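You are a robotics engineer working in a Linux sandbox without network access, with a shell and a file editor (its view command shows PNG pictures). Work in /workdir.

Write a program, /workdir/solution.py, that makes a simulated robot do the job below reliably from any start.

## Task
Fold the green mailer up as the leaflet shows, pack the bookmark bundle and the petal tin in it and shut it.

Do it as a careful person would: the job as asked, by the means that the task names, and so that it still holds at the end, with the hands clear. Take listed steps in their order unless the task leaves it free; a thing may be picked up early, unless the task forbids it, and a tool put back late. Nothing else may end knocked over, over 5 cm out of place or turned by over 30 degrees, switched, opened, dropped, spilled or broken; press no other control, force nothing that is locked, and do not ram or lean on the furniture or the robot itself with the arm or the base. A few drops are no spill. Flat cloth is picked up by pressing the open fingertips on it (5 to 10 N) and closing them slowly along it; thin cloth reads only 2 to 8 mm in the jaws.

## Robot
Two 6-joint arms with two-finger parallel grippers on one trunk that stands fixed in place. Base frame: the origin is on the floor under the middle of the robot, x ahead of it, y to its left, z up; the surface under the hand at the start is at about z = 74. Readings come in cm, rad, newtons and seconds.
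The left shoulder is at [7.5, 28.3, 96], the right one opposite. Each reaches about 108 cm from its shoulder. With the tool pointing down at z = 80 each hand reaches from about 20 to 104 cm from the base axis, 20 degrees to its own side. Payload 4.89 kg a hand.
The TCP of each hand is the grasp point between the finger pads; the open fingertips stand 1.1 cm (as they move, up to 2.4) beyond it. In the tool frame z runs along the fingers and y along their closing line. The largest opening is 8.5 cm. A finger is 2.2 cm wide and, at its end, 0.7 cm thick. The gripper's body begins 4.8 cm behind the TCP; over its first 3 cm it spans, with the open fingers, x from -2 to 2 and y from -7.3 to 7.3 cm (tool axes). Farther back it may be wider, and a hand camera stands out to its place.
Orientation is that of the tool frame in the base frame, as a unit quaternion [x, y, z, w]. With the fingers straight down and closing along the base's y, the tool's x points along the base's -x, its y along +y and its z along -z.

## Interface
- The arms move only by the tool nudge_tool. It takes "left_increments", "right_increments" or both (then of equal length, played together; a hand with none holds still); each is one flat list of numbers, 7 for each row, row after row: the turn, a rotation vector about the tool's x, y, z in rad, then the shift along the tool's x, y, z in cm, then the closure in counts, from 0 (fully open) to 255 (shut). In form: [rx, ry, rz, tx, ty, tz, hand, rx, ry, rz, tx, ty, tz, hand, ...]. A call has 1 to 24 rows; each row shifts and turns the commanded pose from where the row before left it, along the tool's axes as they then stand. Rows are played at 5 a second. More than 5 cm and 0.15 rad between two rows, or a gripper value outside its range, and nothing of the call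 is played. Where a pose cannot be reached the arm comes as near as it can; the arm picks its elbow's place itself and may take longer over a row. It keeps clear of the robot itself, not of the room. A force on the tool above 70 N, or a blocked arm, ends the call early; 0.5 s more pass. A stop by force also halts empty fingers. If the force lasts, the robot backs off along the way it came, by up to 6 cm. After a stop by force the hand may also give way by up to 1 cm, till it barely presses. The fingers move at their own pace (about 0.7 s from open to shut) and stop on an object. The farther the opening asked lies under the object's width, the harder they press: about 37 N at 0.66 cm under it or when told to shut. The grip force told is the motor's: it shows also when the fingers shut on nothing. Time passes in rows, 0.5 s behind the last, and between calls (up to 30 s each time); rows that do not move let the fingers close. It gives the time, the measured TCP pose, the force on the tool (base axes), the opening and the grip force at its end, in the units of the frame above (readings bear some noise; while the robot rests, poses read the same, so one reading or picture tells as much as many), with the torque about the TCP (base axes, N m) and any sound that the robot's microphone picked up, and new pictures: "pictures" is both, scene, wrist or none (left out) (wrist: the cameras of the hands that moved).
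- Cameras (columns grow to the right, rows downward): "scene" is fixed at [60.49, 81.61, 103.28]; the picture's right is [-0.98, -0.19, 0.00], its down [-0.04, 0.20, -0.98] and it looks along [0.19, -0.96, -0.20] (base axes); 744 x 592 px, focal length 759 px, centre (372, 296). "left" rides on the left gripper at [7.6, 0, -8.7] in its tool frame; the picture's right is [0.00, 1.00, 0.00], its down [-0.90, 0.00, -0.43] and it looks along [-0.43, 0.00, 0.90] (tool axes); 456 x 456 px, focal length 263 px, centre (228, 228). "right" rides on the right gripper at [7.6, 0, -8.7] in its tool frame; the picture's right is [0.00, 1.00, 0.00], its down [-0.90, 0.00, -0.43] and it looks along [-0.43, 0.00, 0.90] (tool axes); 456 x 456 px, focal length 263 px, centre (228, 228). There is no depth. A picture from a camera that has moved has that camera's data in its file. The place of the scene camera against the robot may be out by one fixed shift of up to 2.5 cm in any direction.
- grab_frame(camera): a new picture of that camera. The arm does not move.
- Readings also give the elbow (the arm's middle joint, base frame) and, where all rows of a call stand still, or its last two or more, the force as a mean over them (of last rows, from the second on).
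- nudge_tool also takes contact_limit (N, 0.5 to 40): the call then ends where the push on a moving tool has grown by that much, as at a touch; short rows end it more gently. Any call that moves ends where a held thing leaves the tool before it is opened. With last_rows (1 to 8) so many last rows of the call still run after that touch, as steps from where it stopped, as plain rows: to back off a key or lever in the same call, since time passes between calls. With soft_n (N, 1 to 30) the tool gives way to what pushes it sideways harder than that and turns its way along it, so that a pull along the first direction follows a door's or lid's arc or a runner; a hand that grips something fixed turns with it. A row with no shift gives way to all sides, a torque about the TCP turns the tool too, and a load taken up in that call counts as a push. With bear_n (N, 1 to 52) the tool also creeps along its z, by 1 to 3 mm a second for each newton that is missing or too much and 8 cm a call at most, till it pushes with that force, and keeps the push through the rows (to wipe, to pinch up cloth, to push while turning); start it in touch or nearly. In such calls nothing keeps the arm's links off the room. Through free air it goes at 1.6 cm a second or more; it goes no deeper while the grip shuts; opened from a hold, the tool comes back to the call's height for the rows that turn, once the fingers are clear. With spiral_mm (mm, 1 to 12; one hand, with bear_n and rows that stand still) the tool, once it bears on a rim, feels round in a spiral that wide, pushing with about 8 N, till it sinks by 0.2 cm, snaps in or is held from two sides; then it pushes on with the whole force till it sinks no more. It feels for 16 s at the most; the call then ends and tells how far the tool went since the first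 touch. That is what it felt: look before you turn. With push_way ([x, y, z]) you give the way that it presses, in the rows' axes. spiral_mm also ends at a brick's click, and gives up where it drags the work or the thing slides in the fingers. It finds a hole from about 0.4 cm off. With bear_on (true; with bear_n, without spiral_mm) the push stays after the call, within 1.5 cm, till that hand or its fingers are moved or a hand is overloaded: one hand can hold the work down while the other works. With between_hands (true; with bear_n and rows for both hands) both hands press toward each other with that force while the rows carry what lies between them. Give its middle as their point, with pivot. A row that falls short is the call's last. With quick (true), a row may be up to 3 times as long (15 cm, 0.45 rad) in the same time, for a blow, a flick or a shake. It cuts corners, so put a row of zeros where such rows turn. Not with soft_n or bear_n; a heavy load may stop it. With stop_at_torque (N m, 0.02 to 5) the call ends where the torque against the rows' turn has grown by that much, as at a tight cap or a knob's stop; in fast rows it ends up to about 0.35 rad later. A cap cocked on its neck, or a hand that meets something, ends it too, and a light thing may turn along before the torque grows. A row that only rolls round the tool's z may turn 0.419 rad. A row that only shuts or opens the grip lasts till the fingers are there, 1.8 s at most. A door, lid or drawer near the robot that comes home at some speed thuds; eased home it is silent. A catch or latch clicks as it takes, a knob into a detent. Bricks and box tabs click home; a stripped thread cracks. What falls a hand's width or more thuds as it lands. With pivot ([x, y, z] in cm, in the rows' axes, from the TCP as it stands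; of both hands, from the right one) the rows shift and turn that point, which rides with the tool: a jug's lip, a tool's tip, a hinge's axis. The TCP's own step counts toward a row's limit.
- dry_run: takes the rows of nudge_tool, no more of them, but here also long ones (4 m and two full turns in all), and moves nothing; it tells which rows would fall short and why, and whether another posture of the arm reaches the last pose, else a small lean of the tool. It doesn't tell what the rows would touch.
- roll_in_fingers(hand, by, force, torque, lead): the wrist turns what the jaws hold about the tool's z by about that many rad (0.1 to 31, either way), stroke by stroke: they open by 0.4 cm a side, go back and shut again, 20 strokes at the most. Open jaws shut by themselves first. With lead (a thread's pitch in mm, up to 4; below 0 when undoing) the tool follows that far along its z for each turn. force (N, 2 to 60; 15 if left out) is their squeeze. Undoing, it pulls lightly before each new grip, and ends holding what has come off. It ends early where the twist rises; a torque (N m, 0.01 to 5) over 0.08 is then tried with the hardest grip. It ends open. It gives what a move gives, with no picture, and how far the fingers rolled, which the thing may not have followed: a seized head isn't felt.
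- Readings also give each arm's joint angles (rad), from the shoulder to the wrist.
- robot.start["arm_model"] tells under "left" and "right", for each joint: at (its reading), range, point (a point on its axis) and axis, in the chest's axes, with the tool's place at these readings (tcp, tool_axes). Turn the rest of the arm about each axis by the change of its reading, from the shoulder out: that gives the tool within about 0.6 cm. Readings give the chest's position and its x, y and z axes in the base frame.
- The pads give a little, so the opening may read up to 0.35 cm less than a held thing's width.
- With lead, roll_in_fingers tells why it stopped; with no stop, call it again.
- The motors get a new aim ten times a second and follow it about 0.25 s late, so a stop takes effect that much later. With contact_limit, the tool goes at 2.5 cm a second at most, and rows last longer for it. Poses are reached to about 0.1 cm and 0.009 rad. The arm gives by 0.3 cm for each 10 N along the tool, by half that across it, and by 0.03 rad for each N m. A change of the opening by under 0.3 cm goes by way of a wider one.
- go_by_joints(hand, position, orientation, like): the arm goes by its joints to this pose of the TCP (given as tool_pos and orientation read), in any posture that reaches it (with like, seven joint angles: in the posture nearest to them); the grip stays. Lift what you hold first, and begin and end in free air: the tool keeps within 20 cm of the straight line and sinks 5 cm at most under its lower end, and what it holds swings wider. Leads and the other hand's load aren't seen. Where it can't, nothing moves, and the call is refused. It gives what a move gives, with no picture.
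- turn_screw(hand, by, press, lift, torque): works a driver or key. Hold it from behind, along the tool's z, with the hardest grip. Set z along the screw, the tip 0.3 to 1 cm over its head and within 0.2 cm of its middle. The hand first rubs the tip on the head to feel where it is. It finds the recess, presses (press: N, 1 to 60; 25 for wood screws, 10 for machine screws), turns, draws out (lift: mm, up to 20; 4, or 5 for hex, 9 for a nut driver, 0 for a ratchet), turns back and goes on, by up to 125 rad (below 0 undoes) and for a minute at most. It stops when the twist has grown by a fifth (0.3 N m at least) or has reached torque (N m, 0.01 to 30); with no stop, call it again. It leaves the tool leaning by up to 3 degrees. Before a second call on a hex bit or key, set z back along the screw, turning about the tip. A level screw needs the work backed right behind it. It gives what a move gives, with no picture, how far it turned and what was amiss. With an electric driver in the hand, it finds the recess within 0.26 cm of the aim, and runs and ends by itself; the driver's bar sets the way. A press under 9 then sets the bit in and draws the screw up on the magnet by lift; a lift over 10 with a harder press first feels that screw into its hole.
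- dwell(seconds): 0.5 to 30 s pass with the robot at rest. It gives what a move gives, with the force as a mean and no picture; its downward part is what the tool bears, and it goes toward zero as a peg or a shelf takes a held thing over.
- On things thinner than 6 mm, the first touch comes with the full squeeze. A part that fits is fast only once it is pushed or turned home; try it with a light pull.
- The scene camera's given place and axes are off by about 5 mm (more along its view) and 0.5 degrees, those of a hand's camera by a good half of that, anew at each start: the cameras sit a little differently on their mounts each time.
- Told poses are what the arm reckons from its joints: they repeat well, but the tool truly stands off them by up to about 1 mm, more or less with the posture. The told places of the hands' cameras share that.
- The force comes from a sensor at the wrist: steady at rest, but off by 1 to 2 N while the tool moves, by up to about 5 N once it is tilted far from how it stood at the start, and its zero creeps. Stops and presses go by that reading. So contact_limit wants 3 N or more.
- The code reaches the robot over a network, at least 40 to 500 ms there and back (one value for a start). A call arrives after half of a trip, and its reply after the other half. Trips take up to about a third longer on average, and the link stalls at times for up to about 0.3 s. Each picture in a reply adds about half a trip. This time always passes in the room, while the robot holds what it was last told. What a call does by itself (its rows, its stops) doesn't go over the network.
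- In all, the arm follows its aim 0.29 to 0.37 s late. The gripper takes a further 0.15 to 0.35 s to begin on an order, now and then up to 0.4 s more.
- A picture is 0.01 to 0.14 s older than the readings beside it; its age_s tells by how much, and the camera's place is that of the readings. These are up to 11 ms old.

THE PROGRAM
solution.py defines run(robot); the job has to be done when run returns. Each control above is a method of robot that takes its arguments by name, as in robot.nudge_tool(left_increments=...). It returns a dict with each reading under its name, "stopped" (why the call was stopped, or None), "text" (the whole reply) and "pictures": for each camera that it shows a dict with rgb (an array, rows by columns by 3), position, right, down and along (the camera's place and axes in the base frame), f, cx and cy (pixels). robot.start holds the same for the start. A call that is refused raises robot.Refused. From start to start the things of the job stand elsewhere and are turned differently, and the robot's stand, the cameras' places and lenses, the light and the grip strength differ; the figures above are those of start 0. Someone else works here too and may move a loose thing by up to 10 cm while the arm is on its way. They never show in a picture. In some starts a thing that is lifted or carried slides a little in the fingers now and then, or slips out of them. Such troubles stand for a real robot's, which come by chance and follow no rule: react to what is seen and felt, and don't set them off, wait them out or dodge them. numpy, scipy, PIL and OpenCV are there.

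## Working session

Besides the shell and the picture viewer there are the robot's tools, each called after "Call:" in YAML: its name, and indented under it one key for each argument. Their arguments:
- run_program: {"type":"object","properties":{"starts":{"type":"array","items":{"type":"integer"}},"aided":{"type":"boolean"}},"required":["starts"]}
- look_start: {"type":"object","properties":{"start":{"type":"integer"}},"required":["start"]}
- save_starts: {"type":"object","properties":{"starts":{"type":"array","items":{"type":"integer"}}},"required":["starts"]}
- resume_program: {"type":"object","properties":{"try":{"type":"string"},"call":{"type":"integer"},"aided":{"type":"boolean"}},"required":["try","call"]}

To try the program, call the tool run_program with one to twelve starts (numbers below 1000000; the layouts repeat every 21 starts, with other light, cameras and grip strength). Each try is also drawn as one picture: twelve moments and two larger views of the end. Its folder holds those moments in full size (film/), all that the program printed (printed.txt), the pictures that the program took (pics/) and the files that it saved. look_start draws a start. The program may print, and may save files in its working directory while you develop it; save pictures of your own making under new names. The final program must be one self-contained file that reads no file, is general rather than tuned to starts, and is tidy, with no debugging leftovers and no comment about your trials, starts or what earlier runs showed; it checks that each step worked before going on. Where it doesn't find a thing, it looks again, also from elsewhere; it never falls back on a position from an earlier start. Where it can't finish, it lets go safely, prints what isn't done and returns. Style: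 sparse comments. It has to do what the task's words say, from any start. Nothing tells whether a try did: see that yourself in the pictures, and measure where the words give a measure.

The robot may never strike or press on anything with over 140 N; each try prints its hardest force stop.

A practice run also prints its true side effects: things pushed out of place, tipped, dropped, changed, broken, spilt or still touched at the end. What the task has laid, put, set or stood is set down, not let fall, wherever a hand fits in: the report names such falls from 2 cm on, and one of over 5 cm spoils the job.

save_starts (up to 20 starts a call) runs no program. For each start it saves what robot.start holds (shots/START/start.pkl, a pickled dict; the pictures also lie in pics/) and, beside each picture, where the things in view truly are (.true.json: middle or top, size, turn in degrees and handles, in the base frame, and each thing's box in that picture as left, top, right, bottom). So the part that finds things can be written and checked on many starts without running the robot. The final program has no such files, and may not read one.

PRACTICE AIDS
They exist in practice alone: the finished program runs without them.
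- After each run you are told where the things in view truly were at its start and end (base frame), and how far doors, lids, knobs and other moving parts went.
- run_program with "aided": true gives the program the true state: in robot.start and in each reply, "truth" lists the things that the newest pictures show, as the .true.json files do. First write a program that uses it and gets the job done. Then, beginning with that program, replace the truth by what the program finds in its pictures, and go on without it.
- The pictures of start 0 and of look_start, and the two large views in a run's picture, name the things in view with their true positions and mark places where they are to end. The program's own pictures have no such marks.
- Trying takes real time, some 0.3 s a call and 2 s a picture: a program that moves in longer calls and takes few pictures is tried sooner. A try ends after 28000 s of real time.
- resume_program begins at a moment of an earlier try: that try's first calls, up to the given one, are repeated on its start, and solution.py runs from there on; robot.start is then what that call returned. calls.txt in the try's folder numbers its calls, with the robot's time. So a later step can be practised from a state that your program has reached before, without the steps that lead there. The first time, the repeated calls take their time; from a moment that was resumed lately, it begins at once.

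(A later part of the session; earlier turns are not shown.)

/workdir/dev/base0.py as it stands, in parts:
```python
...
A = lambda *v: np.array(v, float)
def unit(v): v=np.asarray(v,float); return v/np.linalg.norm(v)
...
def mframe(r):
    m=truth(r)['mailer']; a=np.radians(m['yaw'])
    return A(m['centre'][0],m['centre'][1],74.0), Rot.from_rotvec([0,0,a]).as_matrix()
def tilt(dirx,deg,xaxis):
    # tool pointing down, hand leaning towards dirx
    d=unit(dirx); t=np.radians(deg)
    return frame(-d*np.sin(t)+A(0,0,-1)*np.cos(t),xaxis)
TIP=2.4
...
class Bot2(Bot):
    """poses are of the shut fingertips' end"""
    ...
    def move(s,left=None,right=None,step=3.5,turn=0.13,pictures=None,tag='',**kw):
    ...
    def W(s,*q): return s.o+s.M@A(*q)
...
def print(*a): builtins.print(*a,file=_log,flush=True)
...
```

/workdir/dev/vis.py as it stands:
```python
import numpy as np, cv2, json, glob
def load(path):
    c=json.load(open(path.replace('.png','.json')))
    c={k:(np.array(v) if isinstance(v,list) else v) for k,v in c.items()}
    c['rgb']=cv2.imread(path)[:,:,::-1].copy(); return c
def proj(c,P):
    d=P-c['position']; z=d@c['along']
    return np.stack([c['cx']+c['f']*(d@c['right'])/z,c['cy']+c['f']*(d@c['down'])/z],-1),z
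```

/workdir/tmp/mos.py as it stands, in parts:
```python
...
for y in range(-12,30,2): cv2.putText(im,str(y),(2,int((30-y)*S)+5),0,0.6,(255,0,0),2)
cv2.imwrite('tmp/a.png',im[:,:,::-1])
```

Call:
run_program:
  starts: [4]
  aided: true

```text
start 4: the program ran to its end; ended at 41 s after 24 calls; force stops 0; side effects: none; picture: runs/013_start4/film.png
truly, at the start (base frame, cm): green mailer middle [71.0, -3.9, 74.1], turned -75.0 degrees; bookmark bundle middle [91.1, 27.3, 74.8], turned -129.0 degrees; green mailer inside top [71.4, -3.8, 74.3], turned -75.0 degrees; petal tin middle [95.1, -18.8, 74.9], turned -4.0 degrees; green mailer right front ear middle [65.9, -17.2, 74.1], turned to -0.0 degrees (shut 90.0, open 0.0); green mailer front wall middle [62.7, -6.2, 74.1], turned to 0.0 degrees (shut 90.0, open 0.0); green mailer right outer wall middle [74.2, -15.8, 74.1], turned to -0.0 degrees (shut 90.0, open 0.0); green mailer right wall top middle [75.0, -18.9, 74.1], turned to 0.0 degrees (shut 90.0, open 0.0); green mailer right inner wall middle [75.9, -21.9, 74.1], turned to 0.0 degrees (shut 90.0, open 0.0); green mailer right back ear middle [82.1, -12.8, 74.1], turned to 0.0 degrees (shut 90.0, open 0.0); green mailer left front ear middle [59.8, 4.9, 74.1], turned to -0.0 degrees (shut 90.0, open 0.0); green mailer back wall middle [79.2, -1.7, 74.1], turned to -0.0 degrees (shut 90.0, open 0.0); green mailer left inner wall middle [66.1, 14.1, 74.1], turned to 0.0 degrees (shut 90.0, open 0.0); green mailer left outer wall middle [67.7, 7.9, 74.1], turned to -0.0 degrees (shut 90.0, open 0.0); green mailer left wall top middle [66.9, 11.0, 74.1], turned to 0.0 degrees (shut 90.0, open 0.0); green mailer left back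 ear middle [76.1, 9.3, 74.1], turned to 0.0 degrees (shut 90.0, open 0.0)
truly, at the end (base frame, cm): green mailer middle [74.4, -1.3, 74.2], turned -77.0 degrees; bookmark bundle middle [91.1, 27.3, 74.8], turned -129.0 degrees; green mailer inside top [74.8, -1.2, 74.3], turned -77.0 degrees; petal tin middle [95.1, -18.8, 74.9], turned -4.0 degrees; green mailer left inner wall middle [70.1, 16.8, 74.2], turned to 0.0 degrees (shut 90.0, open 0.0); green mailer left wall top middle [70.8, 13.7, 74.2], turned to 0.0 degrees (shut 90.0, open 0.0); green mailer left back ear middle [79.9, 11.8, 74.2], turned to 0.0 degrees (shut 90.0, open 0.0); green mailer left outer wall middle [71.6, 10.6, 74.2], turned to 0.0 degrees (shut 90.0, open 0.0); green mailer left lid wing middle [88.6, 12.6, 74.2], turned to 0.1 degrees (shut 90.0, open 0.0); green mailer left front ear middle [63.6, 7.9, 74.2], turned to 0.0 degrees (shut 90.0, open 0.0); green mailer right front ear middle [68.9, -14.4, 74.2], turned to 0.0 degrees (shut 90.0, open 0.0); green mailer front wall middle [66.1, -3.3, 74.2], turned to 0.1 degrees (shut 90.0, open 0.0); green mailer back wall middle [82.7, 0.6, 74.2], turned to 0.0 degrees (shut 90.0, open 0.0); green mailer right wall top middle [78.0, -16.4, 74.2], turned to -0.0 degrees (shut 90.0, open 0.0); green mailer right outer wall middle [77.2, -13.3, 74.2], turned to 0.0 degrees (shut 90.0, open 0.0); green mailer right inner wall middle [78.7, -19.5, 74.2], turned to -0.0 degrees (shut 90.0, open 0.0)
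truly, parts that move: green mailer right front ear turns from 90 (shut) to 0 (open) degrees: -0 at the start, -0 to -0 on the way, 0 at the end; green mailer front wall turns from 90 (shut) to 0 (open) degrees: 0 at the start, 0 to 0.1 on the way, 0.1 at the end; green mailer right outer wall turns from 90 (shut) to 0 (open) degrees: -0 at the start, -0 to 0.3 on the way, 0 at the end; green mailer right wall top turns from 90 (shut) to 0 (open) degrees: 0 at the start, 0 to 0 on the way, -0 at the end; green mailer right inner wall turns from 90 (shut) to 0 (open) degrees: 0 at the start, 0 to 0 on the way, -0 at the end; green mailer right back ear turns from 90 (shut) to 0 (open) degrees: 0 at the start, 0 to 0 on the way, 0 at the end; green mailer left front ear turns from 90 (shut) to 0 (open) degrees: -0 at the start, -0 to -0 on the way, 0 at the end; green mailer back wall turns from 90 (shut) to 0 (open) degrees: -0 at the start, -0 to -0 on the way, 0 at the end
```

```bash
cd /workdir; dev/last 400
```

```text
4s l at [0.02 2.99 0.02] err [ 0.02 -0.01 0.02] F [0.08 0.29 0. ] gap 8.51 
6s press l at [ 0.06 3. -1.02] err [ 0.06 -0. 0.38] F [-0.88 -1.73 7. ] gap 8.55 
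7s drag l at [ 0.4 4.33 -1.05] err [ 0.01 -0.12 0.35] F [-0.62 -3.87 8.7 ] gap 8.55 M [72.0, -3.9, 74.1] yaw -75.0 tilt 0 |
8s drag l at [ 0.82 5.83 -1.07] err [ 0.04 -0.07 0.33] F [-0.08 -3.39 7.1 ] gap 8.61 M [73.2, -3.8, 74.1] yaw -75.0 tilt 0 |
10s drag l at [ 1.14 7.3 -1.07] err [-0.03 -0.05 0.33] F [-0.55 -3.58 8.2 ] gap 8.55 M [74.4, -3.6, 74.1] yaw -75.0 tilt 0 |
12s turn l at [ 1.18 7.39 -1.02] err [0.01 0.04 0.38] F [-0.01 -0.82 7.3 ] gap 8.55 M [74.4, -3.6, 74.1] yaw -75.0 tilt 0 |
14s turn l at [ 1.18 7.42 -1.02] err [0.01 0.08 0.38] F [1.12 0.32 8.8 ] gap 8.55 M [74.4, -3.5, 74.1] yaw -76.0 tilt 0 |
16s turn l at [ 1.22 7.48 -1.05] err [0.06 0.13 0.35] F [1.77 1.18 8.7 ] gap 8.55 M [74.4, -3.5, 74.1] yaw -76.0 tilt 0 |
17s drag l at [-2.55 8.32 -1.06] err [ 0.15 -0.07 0.34] F [ 2.58 -1.21 6.7 ] gap 8.61 M [74.2, -1.2, 74.1] yaw -77.0 tilt 0 |
19s l at [-2.71 8.25 1.64] err [-0.01 -0.13 0.04] F [0.12 0.07 0.4 ] gap 8.51 
20s l at [-2.68 8.32 4.66] err [ 0.02 -0.06 0.06] F [0.08 0.29 0.1 ] gap 0.00 M [74.2, -1.2, 74.1] yaw -77.0 tilt 0 |
22s l at [0.06 2.94 1.06] err [ 0.06 -0.06 0.06] F [0.14 0.17 0.5 ] gap 0.00 
23s press l at [0.06 2.98 0.26] err [ 0.06 -0.02 0.46] F [-1.83 -2.14 9.8 ] gap 0.00 
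24s drag l at [-0.36 1.21 0.28] err [0.09 0.15 0.48] F [0.45 3.28 8.3 ] gap 0.00 M [73.3, -1.2, 74.1] yaw -77.0 tilt 0 |
26s drag l at [0.04 2.87 0.3 ] err [ 0.04 -0.13 0.5 ] F [-1.48 -5.1 12. ] gap 0.00 M [74.2, -1.3, 74.1] yaw -77.0 tilt 0 |
28s drag l at [1.85 2.65 0.29] err [-0.1 0.1 0.49] F [-4.78 0.18 11.6 ] gap 0.00 M [74.4, -2.2, 74.1] yaw -76.0 tilt 0 |
29s drag l at [0.29 2.95 0.29] err [ 0.29 -0.05 0.49] F [ 4.26 -2.01 10.6 ] gap 0.00 M [74.4, -1.4, 74.1] yaw -77.0 tilt 0 |
30s l at [0.03 2.91 4.77] err [ 0.03 -0.09 -0.03] F [ 0. 0. -0.3] gap 0.00 
33s l at [-30.2 7.82 1. ] err [0.03 0.02 0. ] F [-0.18 0.55 0.5 ] gap 0.00 
35s table l at [-30.24 7.74 -0.01] err [-0.02 -0.05 0.49] F [-0.73 -2.71 11.1 ] gap 0.00 
36s slide l at [-30.59 6.13 0.01] err [0.08 0.28 0.51] F [1.3 5.65 8.9 ] gap 0.00 
38s slide l at [-30.23 7.61 -0.02] err [-0.01 -0.18 0.48] F [-1.15 -7.64 12.9 ] gap 0.00 
39s slide l at [-28.43 7.51 0.01] err [-0.16 0.16 0.51] F [-6.51 0.68 11.7 ] gap 0.00 
41s slide l at [-29.9 7.75 -0.01] err [ 0.32 -0.05 0.49] F [ 6.63 -1.94 11.5 ] gap 0.00 
```

```bash
cd /workdir; cat >> dev/base0.py <<'EOF'
def tipz(gap): return 2.4-5.69+np.sqrt(5.715**2-(gap/2-.55)**2)
def cnt(gap): return int(round(np.clip(255*(1-gap/8.53),0,255)))
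def padpose(b,c,out,lean,gap=8.5,s=1):
    """inner end edge of the outer finger at c; hand leans towards out"""
    out=unit(out); R=tilt(out,lean,s*np.cross(A(0,0,1),out)); sy=np.sign(R[:,1]@out)
    p=np.asarray(c,float)-R@A(0,sy*gap/2,tipz(gap)-TIP)
    return b.o+b.M@p,b.M@R,cnt(gap)
EOF
cat dev/base0.py > solution.py; cat >> solution.py <<'EOF'
def run(robot):
    b=Bot2(robot)
    b.o,b.M=mframe(robot.start); M=b.M; W=b.W
    RL=M@tilt(A(-1,0,0),20,A(0,-1,0))
    RL=M@tilt(A(0,1,0),0,A(0,-1,0))
    O=A(0,-1,0)
    pp=lambda y,z,l=8:padpose(b,A(7,y,z),O,l,5,s=1)
    b.move(left=[(W(-7,-3,9),RL,cnt(7))],right=[pp(-12.5,10)])
    b.move(left=[(W(-7,-3,1.),)],right=[pp(-12.5,1)])
    b.move(left=[(W(-7,-3,-1.8),)],right=[pp(-12.5,.1)],step=.4)
    b.move(right=[pp(-11.7,.1)]*4,tag='free')
    for y in (-11.5,-11.4,-11.3,-11.2,-11.1):
        b.move(right=[pp(y,.1)]*4,tag='in')
    for z in (.2,.3,.4,.5,.6,.8,1.0,1.2):
        y=-5.65-np.sqrt(5.45**2-(z-.1)**2)
        b.move(right=[pp(y,z)]*4,tag='up %.1f'%z,pictures='scene')
EOF
```

```text
(no output)
```

Call:
run_program:
  starts: [4]
  aided: true

```text
start 4: the program ran to its end; ended at 30 s after 17 calls; force stops 0; side effects: gift mailer is still touched; gift mailer left side is still touched; picture: runs/014_start4/film.png
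truly, at the start (base frame, cm): green mailer middle [71.0, -3.9, 74.1], turned -75.0 degrees; bookmark bundle middle [91.1, 27.3, 74.8], turned -129.0 degrees; green mailer inside top [71.4, -3.8, 74.3], turned -75.0 degrees; petal tin middle [95.1, -18.8, 74.9], turned -4.0 degrees; green mailer right front ear middle [65.9, -17.2, 74.1], turned to -0.0 degrees (shut 90.0, open 0.0); green mailer front wall middle [62.7, -6.2, 74.1], turned to 0.0 degrees (shut 90.0, open 0.0); green mailer right outer wall middle [74.2, -15.8, 74.1], turned to -0.0 degrees (shut 90.0, open 0.0); green mailer right wall top middle [75.0, -18.9, 74.1], turned to 0.0 degrees (shut 90.0, open 0.0); green mailer right inner wall middle [75.9, -21.9, 74.1], turned to 0.0 degrees (shut 90.0, open 0.0); green mailer right back ear middle [82.1, -12.8, 74.1], turned to 0.0 degrees (shut 90.0, open 0.0); green mailer left front ear middle [59.8, 4.9, 74.1], turned to -0.0 degrees (shut 90.0, open 0.0); green mailer back wall middle [79.2, -1.7, 74.1], turned to -0.0 degrees (shut 90.0, open 0.0); green mailer left inner wall middle [66.1, 14.1, 74.1], turned to 0.0 degrees (shut 90.0, open 0.0); green mailer left outer wall middle [67.7, 7.9, 74.1], turned to -0.0 degrees (shut 90.0, open 0.0); green mailer left wall top middle [66.9, 11.0, 74.1], turned to 0.0 degrees (shut 90.0, open 0.0); green mailer left back ear middle [76.1, 9.3, 74.1], turned to 0.0 degrees (shut 90.0, open 0.0)
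truly, at the end (base frame, cm): green mailer middle [71.0, -3.9, 74.1], turned -75.0 degrees; bookmark bundle middle [91.1, 27.3, 74.8], turned -129.0 degrees; green mailer inside top [71.4, -3.8, 74.3], turned -75.0 degrees; petal tin middle [95.1, -18.8, 74.9], turned -4.0 degrees; green mailer right front ear middle [65.9, -17.2, 74.2], turned to 0.0 degrees (shut 90.0, open 0.0); green mailer left outer wall middle [67.8, 7.9, 74.1], turned to 0.0 degrees (shut 90.0, open 0.0); green mailer left front ear middle [59.8, 4.9, 74.2], turned to 0.0 degrees (shut 90.0, open 0.0); green mailer front wall middle [62.8, -6.2, 74.2], turned to 0.0 degrees (shut 90.0, open 0.0); green mailer left wall top middle [66.9, 11.0, 74.1], turned to 0.1 degrees (shut 90.0, open 0.0); green mailer right outer wall middle [74.2, -15.8, 74.2], turned to 0.0 degrees (shut 90.0, open 0.0); green mailer left inner wall middle [66.1, 14.1, 74.2], turned to -0.0 degrees (shut 90.0, open 0.0); green mailer left back ear middle [76.1, 9.4, 74.1], turned to 0.0 degrees (shut 90.0, open 0.0); green mailer right wall top middle [75.1, -18.9, 74.2], turned to -0.0 degrees (shut 90.0, open 0.0); green mailer back wall middle [79.3, -1.7, 74.2], turned to -0.0 degrees (shut 90.0, open 0.0); green mailer right inner wall middle [75.9, -21.9, 74.2], turned to -0.0 degrees (shut 90.0, open 0.0); green mailer right back ear middle [82.1, -12.8, 74.2], turned to -0.0 degrees (shut 90.0, open 0.0)
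truly, parts that move: green mailer right front ear turns from 90 (shut) to 0 (open) degrees: -0 at the start, -0 to -0 on the way, 0 at the end; green mailer front wall turns from 90 (shut) to 0 (open) degrees: 0 at the start, 0 to 0 on the way, 0 at the end; green mailer right outer wall turns from 90 (shut) to 0 (open) degrees: -0 at the start, -0 to -0 on the way, 0 at the end; green mailer right wall top turns from 90 (shut) to 0 (open) degrees: 0 at the start, 0 to 0 on the way, -0 at the end; green mailer right inner wall turns from 90 (shut) to 0 (open) degrees: 0 at the start, 0 to 0 on the way, -0 at the end; green mailer right back ear turns from 90 (shut) to 0 (open) degrees: 0 at the start, 0 to 0 on the way, -0 at the end; green mailer left front ear turns from 90 (shut) to 0 (open) degrees: -0 at the start, -0 to -0 on the way, 0 at the end; green mailer back wall turns from 90 (shut) to 0 (open) degrees: -0 at the start, -0 to -0 on the way, -0 at the end
```

```bash
cd /workdir; dev/last 400
```

```text
4s l at [-7.02 -2.99 8.96] err [-0.02 0.01 -0.04] F [-0.19 0.05 0. ] gap 7.03 r at [ 7.01 -9.91 10.07] err [0.01 0.07 0.04] F [ 1.33 -0.46 0.1 ] gap 4.92 
5s l at [-6.99 -2.97 0.95] err [ 0.01 0.03 -0.05] F [ 0.21 -0.37 0.4 ] gap 7.03 r at [ 7. -9.92 1.04] err [0. 0.06 0.01] F [ 1.04 0.03 -0.9 ] gap 4.92 
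8s l at [-6.91 -2.98 -0.6 ] err [0.09 0.02 1.2 ] F [-1.71 -4.82 26.6 ] gap 7.23 r at [ 6.99 -9.98 0.15] err [-0.01 -0. 0.02] F [ 0.87 -0.23 -1. ] gap 4.92 
9s free r at [ 7.03 -9.22 0.14] err [ 0.03 -0.04 0.01] F [ 1.18 -0.63 -0.1 ] gap 4.92 
11s in r at [ 6.96 -9.01 0.12] err [-0.04 -0.03 -0.01] F [ 1.36 0.05 -0.9 ] gap 4.92 
12s in r at [ 7.01 -8.93 0.16] err [ 0.01 -0.05 0.03] F [ 1.19 0.2 -1.2 ] gap 4.92 
14s in r at [ 6.95 -8.8 0.27] err [-0.05 -0.02 0.14] F [ 2.33 -1.35 1.3 ] gap 4.95 
15s in r at [ 6.98 -8.75 0.31] err [-0.02 -0.07 0.18] F [ 1.96 -3.11 3.8 ] gap 4.95 
17s in r at [ 7. -8.65 0.32] err [ 0. -0.07 0.19] F [ 2.19 -2.66 4.2 ] gap 5.02 
18s up 0.2 r at [ 6.99 -8.62 0.34] err [-0.01 -0.04 0.11] F [ 2.6 -1.11 1.3 ] gap 4.95 M [71.0, -3.9, 74.1] yaw -75.0 tilt 0 |
20s up 0.3 r at [ 6.96 -8.57 0.39] err [-0.04 0.01 0.06] F [ 0.53 -0.35 -0.9 ] gap 4.92 M [71.0, -3.9, 74.1] yaw -75.0 tilt 0 |
22s up 0.4 r at [ 7.04 -8.59 0.45] err [ 0.04 -0.02 0.02] F [ 0.53 -0.35 -0.5 ] gap 4.92 M [71.0, -3.9, 74.1] yaw -75.0 tilt 0 |
23s up 0.5 r at [ 6.97 -8.58 0.6 ] err [-0.03 -0.01 0.07] F [ 1.02 -0.07 -1.6 ] gap 4.92 M [71.0, -3.9, 74.1] yaw -75.0 tilt 0 |
25s up 0.6 r at [ 6.96 -8.62 0.65] err [-0.04 -0.06 0.02] F [ 0.08 0.29 -1.3 ] gap 4.92 M [71.0, -3.9, 74.1] yaw -75.0 tilt 0 |
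26s up 0.8 r at [ 7.02 -8.54 0.91] err [ 0.02 -0.01 0.08] F [ 0.7 -0.5 -0.8] gap 4.92 M [71.0, -3.9, 74.1] yaw -75.0 tilt 0 |
28s up 1.0 r at [ 6.97 -8.54 1.05] err [-0.03 -0.03 0.02] F [ 0.92 -0.04 -0.5 ] gap 4.92 M [71.0, -3.9, 74.1] yaw -75.0 tilt 0 |
30s up 1.2 r at [ 6.96 -8.5 1.21] err [-0.04 -0.04 -0.02] F [ 1.6 0.19 -0.6 ] gap 4.92 M [71.0, -3.9, 74.1] yaw -75.0 tilt 0 |
```

```bash
cd /workdir; cat > tmp/top.py <<'EOF'
import sys,pickle; sys.path.insert(0,'dev')
from vis import *
S=2.2
xs=np.arange(135,25,-1/S); ys=np.arange(75,-90,-1/S)
Y,X=np.meshgrid(ys,xs); P=np.stack([X,Y,0*X+74],-1)
tiles=[]
for s in range(21):
    d=pickle.load(open(f'shots/{s}/start.pkl','rb'))['pictures']
    acc=np.zeros(X.shape+(3,),np.uint8)
    for n in ('scene','left','right'):
        c=d[n]; uv,z=proj(c,P); uv=uv.astype(np.float32)
        im=cv2.remap(c['rgb'],uv[...,0],uv[...,1],cv2.INTER_LINEAR)
        ok=np.ones(c['rgb'].shape[:2],np.uint8)
        if n!='scene': ok[270:,:140]=0; ok[270:,316:]=0; ok[405:]=0
        w=(cv2.remap(ok,uv[...,0],uv[...,1],cv2.INTER_NEAREST)>0)&(z>0)
        acc[w]=im[w]
    for x in range(40,131,20):
        for y in range(-80,75,20): cv2.circle(acc,(int((75-y)*S),int((135-x)*S)),2,(255,0,0) if (x,y)==(60,0) else (0,0,255),-1)
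    cv2.putText(acc,str(s),(5,20),0,.7,(255,255,0),2); tiles.append(acc)
tiles+=[tiles[0]*0]*3
cv2.imwrite('tmp/a.png',np.vstack([np.hstack(tiles[i:i+4]) for i in range(0,24,4)])[:,:,::-1])
EOF
python3 tmp/top.py
```

```text
(no output)
```

View /workdir/tmp/a.png

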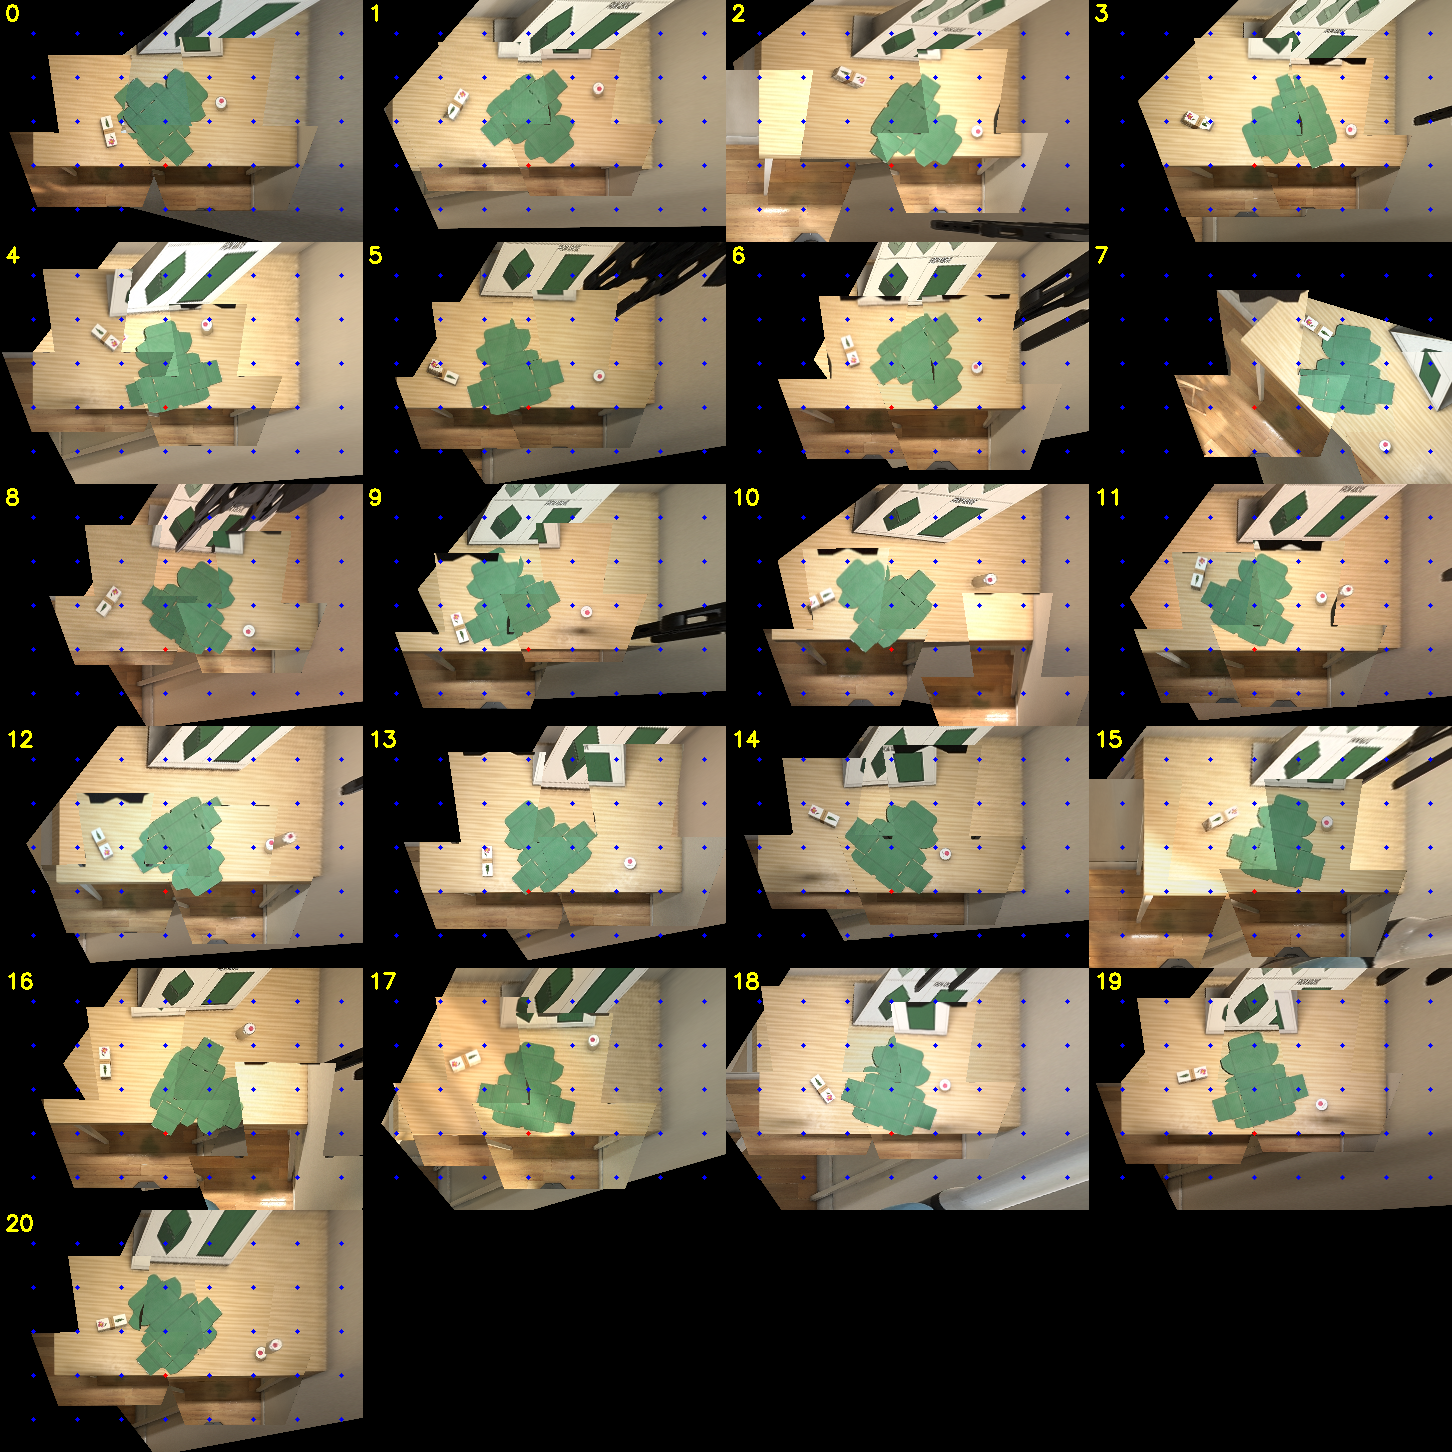

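```bash
cd /workdir; ls; ls runs; cat dev/base0.py; cat dev/last; cat dev/vis.py
```

```text
dev
pics
runs
shots
solution.py
start0
tmp
003_start0
004_start4
005_start4
006_start4
007_start4
008_start4
009_start4
010_start4
011_start4
012_start4
013_start4
014_start4
import numpy as np, cv2, json, pickle
from scipy.spatial.transform import Rotation as Rot
np.set_printoptions(precision=2, suppress=True, linewidth=200)
A = lambda *v: np.array(v, float)
def unit(v): v=np.asarray(v,float); return v/np.linalg.norm(v)
def frame(z, x):
    z=unit(z); x=unit(np.asarray(x,float)-z*np.dot(x,z)); return np.column_stack([x,np.cross(z,x),z])
class Bot:
    def __init__(s, robot):
        s.r=robot; s.last=robot.start; s.grip={'left':0,'right':0}
        s.sync()
    def sync(s):
        s.p={h:np.array(s.last[h+'_tool_pos'],float) for h in ('left','right')}
        s.R={h:Rot.from_quat(s.last[h+'_orientation']).as_matrix() for h in ('left','right')}
    def rows(s,h,p,R,g=None,step=3.0,turn=0.13):
        p0,R0=s.p[h],s.R[h]
        rv=Rot.from_matrix(R0.T@R).as_rotvec()
        n=max(1,int(np.ceil(max(np.linalg.norm(p-p0)/step,np.linalg.norm(rv)/turn))))
        out=[];Rc=R0
        for i in range(n):
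            out.append(list(rv/n)+list(Rc.T@(p-p0)/n)+[s.grip[h] if g is None else g])
            Rc=Rc@Rot.from_rotvec(rv/n).as_matrix()
        return out
    def go(s,h,p,R=None,g=None,pictures=None,step=3.0,**kw):
        R=s.R[h] if R is None else R
        p=np.asarray(p,float)
        rows=s.rows(h,p,R,g,step)
        if g is not None: s.grip[h]=g
        for i in range(0,len(rows),24):
            k=dict(kw)
            if pictures and i+24>=len(rows): k['pictures']=pictures
            s.last=s.r.nudge_tool(**{h+'_increments':[float(v) for r in rows[i:i+24] for v in r]},**k)
            if s.last['stopped']: print('stopped',s.last['stopped']); break
        s.sync()
        print(h,'goal',p,'at',s.p[h],'rot err %.3f'%np.linalg.norm(Rot.from_matrix(R.T@s.R[h]).as_rotvec()),'F',s.last[h+'_wrist_force'])
        return s.last
    def cam_to(s,h,c,look,x,**kw):
        # put the camera at c, looking along look, tool x towards x
        Rc=frame(look,x)
        Rt=Rc@Rot.from_rotvec([0,np.arctan2(.43,.9),0]).as_matrix()
        return s.go(h,np.asarray(c)-Rt@A(7.6,0,-8.7),Rt,**kw)
def truth(r):
    return {t['name'].replace('green mailer ','').replace('green ',''):t for t in r.get('truth',[])}
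def angles(r):
    T=truth(r); m=T.get('mailer')
    s=''
    if m: s='M %s yaw %s tilt %s | '%(m['centre'],m['yaw'],m['tilt'])
    ab=lambda n:''.join(w[0] for w in n.split()).upper() if ' ' in n else n
    return s+' '.join('%s=%.0f'%(ab(n),t['now']) for n,t in sorted(T.items()) if 'now' in t)
def mframe(r):
    m=truth(r)['mailer']; a=np.radians(m['yaw'])
    return A(m['centre'][0],m['centre'][1],74.0), Rot.from_rotvec([0,0,a]).as_matrix()
def tilt(dirx,deg,xaxis):
    # tool pointing down, hand leaning towards dirx
    d=unit(dirx); t=np.radians(deg)
    return frame(-d*np.sin(t)+A(0,0,-1)*np.cos(t),xaxis)
TIP=2.4
def slerp(R0,R1,t): return R0@Rot.from_rotvec(Rot.from_matrix(R0.T@R1).as_rotvec()*t).as_matrix()
class Bot2(Bot):
    """poses are of the shut fingertips' end"""
    def sync(s,hands=('left','right')):
        if not hasattr(s,'p'): s.p={}; s.R={}
        for h in hands:
            s.R[h]=Rot.from_quat(s.last[h+'_orientation']).as_matrix()
            s.p[h]=np.array(s.last[h+'_tool_pos'],float)+TIP*s.R[h][:,2]
    def meas(s,h):
        R=Rot.from_quat(s.last[h+'_orientation']).as_matrix()
        return np.array(s.last[h+'_tool_pos'],float)+TIP*R[:,2]
    def F(s,h): return np.array(s.last[h+'_wrist_force'])
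    def dense(s,h,way,step,turn):
        p0,R0,g0=s.p[h],s.R[h],s.grip[h]; out=[]
        for w in way:
            p=np.asarray(w[0],float); R=w[1] if len(w)>1 and w[1] is not None else R0; g=w[2] if len(w)>2 else g0
            a=np.linalg.norm(Rot.from_matrix(R0.T@R).as_rotvec())
            n=max(1,int(np.ceil(max(np.linalg.norm(p-p0)/step,a/turn)-1e-6)))
            out+=[(p0+(p-p0)*i/n,slerp(R0,R,i/n),g) for i in range(1,n+1)]
            p0,R0,g0=p,R,g
        return out
    def move(s,left=None,right=None,step=3.5,turn=0.13,pictures=None,tag='',**kw):
        P={h:s.dense(h,w,step,turn) for h,w in (('left',left),('right',right)) if w is not None}
        n=max(len(v) for v in P.values())
        for h in P: P[h]+=[P[h][-1]]*(n-len(P[h]))
        for i in range(0,n,24):
            k=dict(kw)
            for h in P:
                rows=[]
                for p,R,g in P[h][i:i+24]:
                    R0=s.R[h]; d=(p-TIP*R[:,2])-(s.p[h]-TIP*R0[:,2])
                    rows+=[float(v) for v in (*Rot.from_matrix(R0.T@R).as_rotvec(),*(R0.T@d),g)]
                    s.p[h],s.R[h],s.grip[h]=p,R,g
                k[h+'_increments']=rows
            if pictures and i+24>=n: k['pictures']=pictures
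            s.last=s.r.nudge_tool(**k)
            odd=[l for l in s.last['text'].split('\n') if not l.startswith(('left_','right_','chest','time_s','left joints','right joints'))]
            if odd: print('   NOTE',odd)
            if s.last['stopped'] or 'bear_n' in kw or 'soft_n' in kw or odd:
                s.sync(list(P))
                if s.last['stopped']: break
        s.report(P,tag)
        return s.last
    def loc(s,p): return s.M.T@(p-s.o)
    def W(s,*q): return s.o+s.M@A(*q)
    def report(s,P,tag):
        print('%.0fs'%s.last['time_s'],tag,*['%s at %s err %s F %s gap %.2f'%(h[0],s.loc(s.meas(h)),s.M.T@(s.meas(h)-s.p[h]),s.M.T@s.F(h),s.last[h+'_finger_gap']) for h in P],angles(s.last) if s.last['pictures'] else '')
    def look(s,cam='scene',tag=''):
        r=s.r.grab_frame(camera=cam); print('   look',tag,angles(r)); return r
import builtins
_log=open('log.txt','w')
def print(*a): builtins.print(*a,file=_log,flush=True)
def Rz(deg): return Rot.from_rotvec([0,0,np.radians(deg)]).as_matrix()
def pushpose(b,hinge,out,a,r,lean,along=0.0,half=1.1,xsign=1):
    """tip's upper edge touches the underside of a panel at angle a, r from its hinge"""
    out=unit(out); up=A(0,0,1); t=np.radians(a); ax=np.cross(up,out)
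    c=np.asarray(hinge,float)+r*(out*np.cos(t)+up*np.sin(t))+0.15*(out*np.sin(t)-up*np.cos(t))+ax*along
    R=tilt(out,lean,out*xsign); front=-R[:,0]*xsign
    return b.o+b.M@(c-half*front), b.M@R
def tipz(gap): return 2.4-5.69+np.sqrt(5.715**2-(gap/2-.55)**2)
def cnt(gap): return int(round(np.clip(255*(1-gap/8.53),0,255)))
def padpose(b,c,out,lean,gap=8.5,s=1):
    """inner end edge of the outer finger at c; hand leans towards out"""
    out=unit(out); R=tilt(out,lean,s*np.cross(A(0,0,1),out)); sy=np.sign(R[:,1]@out)
    p=np.asarray(c,float)-R@A(0,sy*gap/2,tipz(gap)-TIP)
    return b.o+b.M@p,b.M@R,cnt(gap)
#!/bin/bash
d=$(ls -d /workdir/runs/*/ | tail -1); f=$(find $d -name log.txt | head -1); grep -v "commanded pose now lies" $f | sed 's/  */ /g' | sed -E 's/ [A-Za-z]+=-?0\b//g' | cut -c1-${1:-230}
import numpy as np, cv2, json, glob
def load(path):
    c=json.load(open(path.replace('.png','.json')))
    c={k:(np.array(v) if isinstance(v,list) else v) for k,v in c.items()}
    c['rgb']=cv2.imread(path)[:,:,::-1].copy(); return c
def proj(c,P):
    d=P-c['position']; z=d@c['along']
    return np.stack([c['cx']+c['f']*(d@c['right'])/z,c['cy']+c['f']*(d@c['down'])/z],-1),z
```

View /workdir/start0/pics/000_scene.png

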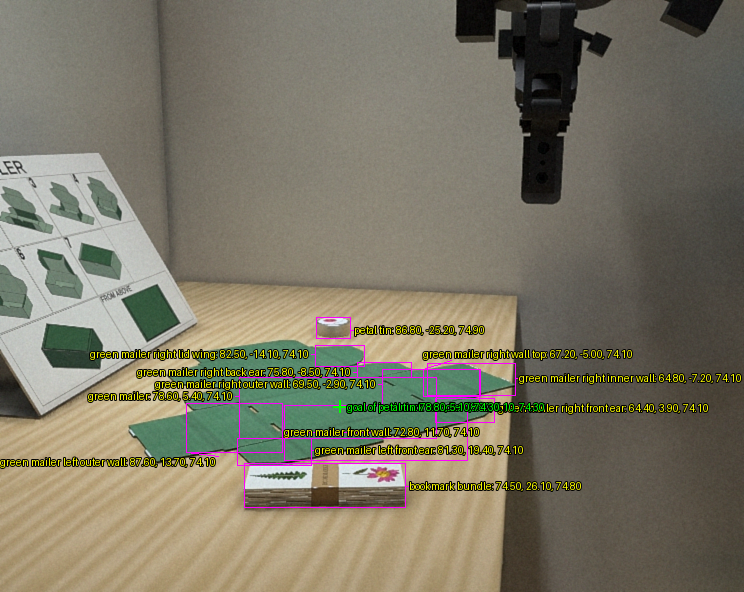

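```bash
cd /workdir; python3 -c "
import pickle,json
s=pickle.load(open('shots/4/start.pkl','rb'))
print(s.keys())
for h in ('left','right'):
    print(h)
    m=s['arm_model'][h]
    print(json.dumps(m)[:1500])
t=json.load(open('shots/4/pics/000_scene.true.json'))
t=t if isinstance(t,list) else t.get('things',t)
for x in t:
    if x['name'] in('green mailer','petal tin','bookmark bundle') or 'lid' in x['name'] and 'wing' not in x['name']: print(x)
"; ls runs/011_start4 runs/011_start4/* | head -40; head -5 runs/011_start4/calls.txt; grep -h "commanded pose" runs/01*/log.txt | head -2 | cut -c1-400
```

```text
dict_keys(['stopped', 'text', 'time_s', 'left_tool_pos', 'left_orientation', 'left_wrist_force', 'left_moment', 'left_finger_gap', 'left_grasp_force', 'left_joint angles', 'left_elbow', 'right_tool_pos', 'right_orientation', 'right_wrist_force', 'right_moment', 'right_finger_gap', 'right_grasp_force', 'right_joint angles', 'right_elbow', 'chest position', 'chest axes', 'pictures', 'arm_model'])
left
{"at": [-0.1117, 0.27925, 0.0, 1.53764, 1.81724, 1.5708, -0.11188], "range": [[-2.96706, 2.96706], [-1.65806, 1.95477], [0.0, 0.0], [0.03491, 2.86234], [-1.15192, 4.76475], [-2.96706, 2.96706], [-3.05433, 3.05433]], "point": [[6.0, 42.0, 0.0], [7.54, 28.29, 0.0], [7.54, 28.29, 0.0], [17.72, 42.61, 40.85], [55.5, 46.85, 31.3], [56.92, 34.23, 31.3], [66.86, 35.34, 21.3]], "axis": [[0.0, 0.0, -1.0], [-0.1115, 0.9938, 0.0], [0.0, 0.0, 0.0], [-0.1115, 0.9938, 0.0], [0.1115, -0.9938, 0.0], [0.9938, 0.1115, 0.0002], [-0.0002, 0.0, 1.0]], "slides": [false, false, false, false, false, false, false], "tcp": [66.86, 35.34, 7.1], "tool_axes": [[-1.0, 0.0001, -0.0002], [0.0001, 1.0, 0.0], [0.0002, 0.0, -1.0]]}
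right
{"at": [0.1693, 0.24016, 0.0, 1.72508, 1.96576, 1.5708, 0.16947], "range": [[-2.96706, 2.96706], [-1.65806, 1.95477], [0.0, 0.0], [0.03491, 2.86234], [-1.15192, 4.76475], [-2.96706, 2.96706], [-3.05433, 3.05433]], "point": [[6.0, -42.0, 0.0], [3.68, -28.4, 0.0], [3.68, -28.4, 0.0], [15.85, -39.61, 41.28], [51.52, -33.51, 26.22], [49.38, -20.99, 26.22], [59.24, -19.31, 16.22]], "axis": [[0.0, 0.0, 1.0], [-0.1684, 0.9857, 0.0], [0.0, 0.0, 0.0], [-0.1684, 0.9857, 0.0], [0.1684, -0.9857, 0.0], [-0.9857, -0.1684, -0.0005], [0.0005, 0.0001, -1.0]], "slides": [false, false, false, false, false, false, false], "tcp": [59.25, -19.31, 2.02], "tool_axes": [[-1.0, 0.0002, -0.0005], [0.0002, 1.0, 0.0001], [0.0005, 0.0001, -1.0]]}
{'name': 'green mailer', 'centre': [71.0, -3.9, 74.1], 'size': [18.6, 11.3, 0.3], 'yaw': -75.0, 'tilt': 0, 'foot_top_z': [74.0, 74.3], 'box': [367, 364, 459, 402]}
{'name': 'bookmark bundle', 'centre': [91.1, 27.3, 74.8], 'size': [13.0, 4.5, 1.7], 'yaw': -129.0, 'tilt': 0, 'foot_top_z': [74.0, 75.7], 'box': [129, 400, 233, 433]}
{'name': 'petal tin', 'centre': [95.1, -18.8, 74.9], 'size': [5.2, 5.2, 1.9], 'yaw': -4.0, 'tilt': 0, 'foot_top_z': [74.0, 75.9], 'box': [318, 333, 346, 349]}
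runs/011_start4/calls.txt
runs/011_start4/film.png
runs/011_start4/log.txt
runs/011_start4/printed.txt
runs/011_start4/solution.py

runs/011_start4:
calls.txt
film
film.png
log.txt
pics
printed.txt
solution.py

runs/011_start4/film:
00_0s.png
01_9s.png
02_16s.png
03_22s.png
04_27s.png
05_32s.png
06_35s.png
07_41s.png
08_46s.png
09_52s.png
10_76s.png
11_76s.png

runs/011_start4/pics:
000_left.json
000_left.png
000_right.json
000_right.png
000_scene.json
000_scene.png
004_scene.json
004_scene.png
005_scene.json
005_scene.png
1 4.0 s nudge_tool
2 5.7 s nudge_tool
3 9.0 s nudge_tool
4 10.8 s nudge_tool
5 12.9 s nudge_tool
   NOTE ['stopped in row 5 (left hand): the held thing left the tool; the commanded pose is now the measured one']
   NOTE ['stopped in row 3 (left hand): the held thing left the tool; the commanded pose is now the measured one']
```

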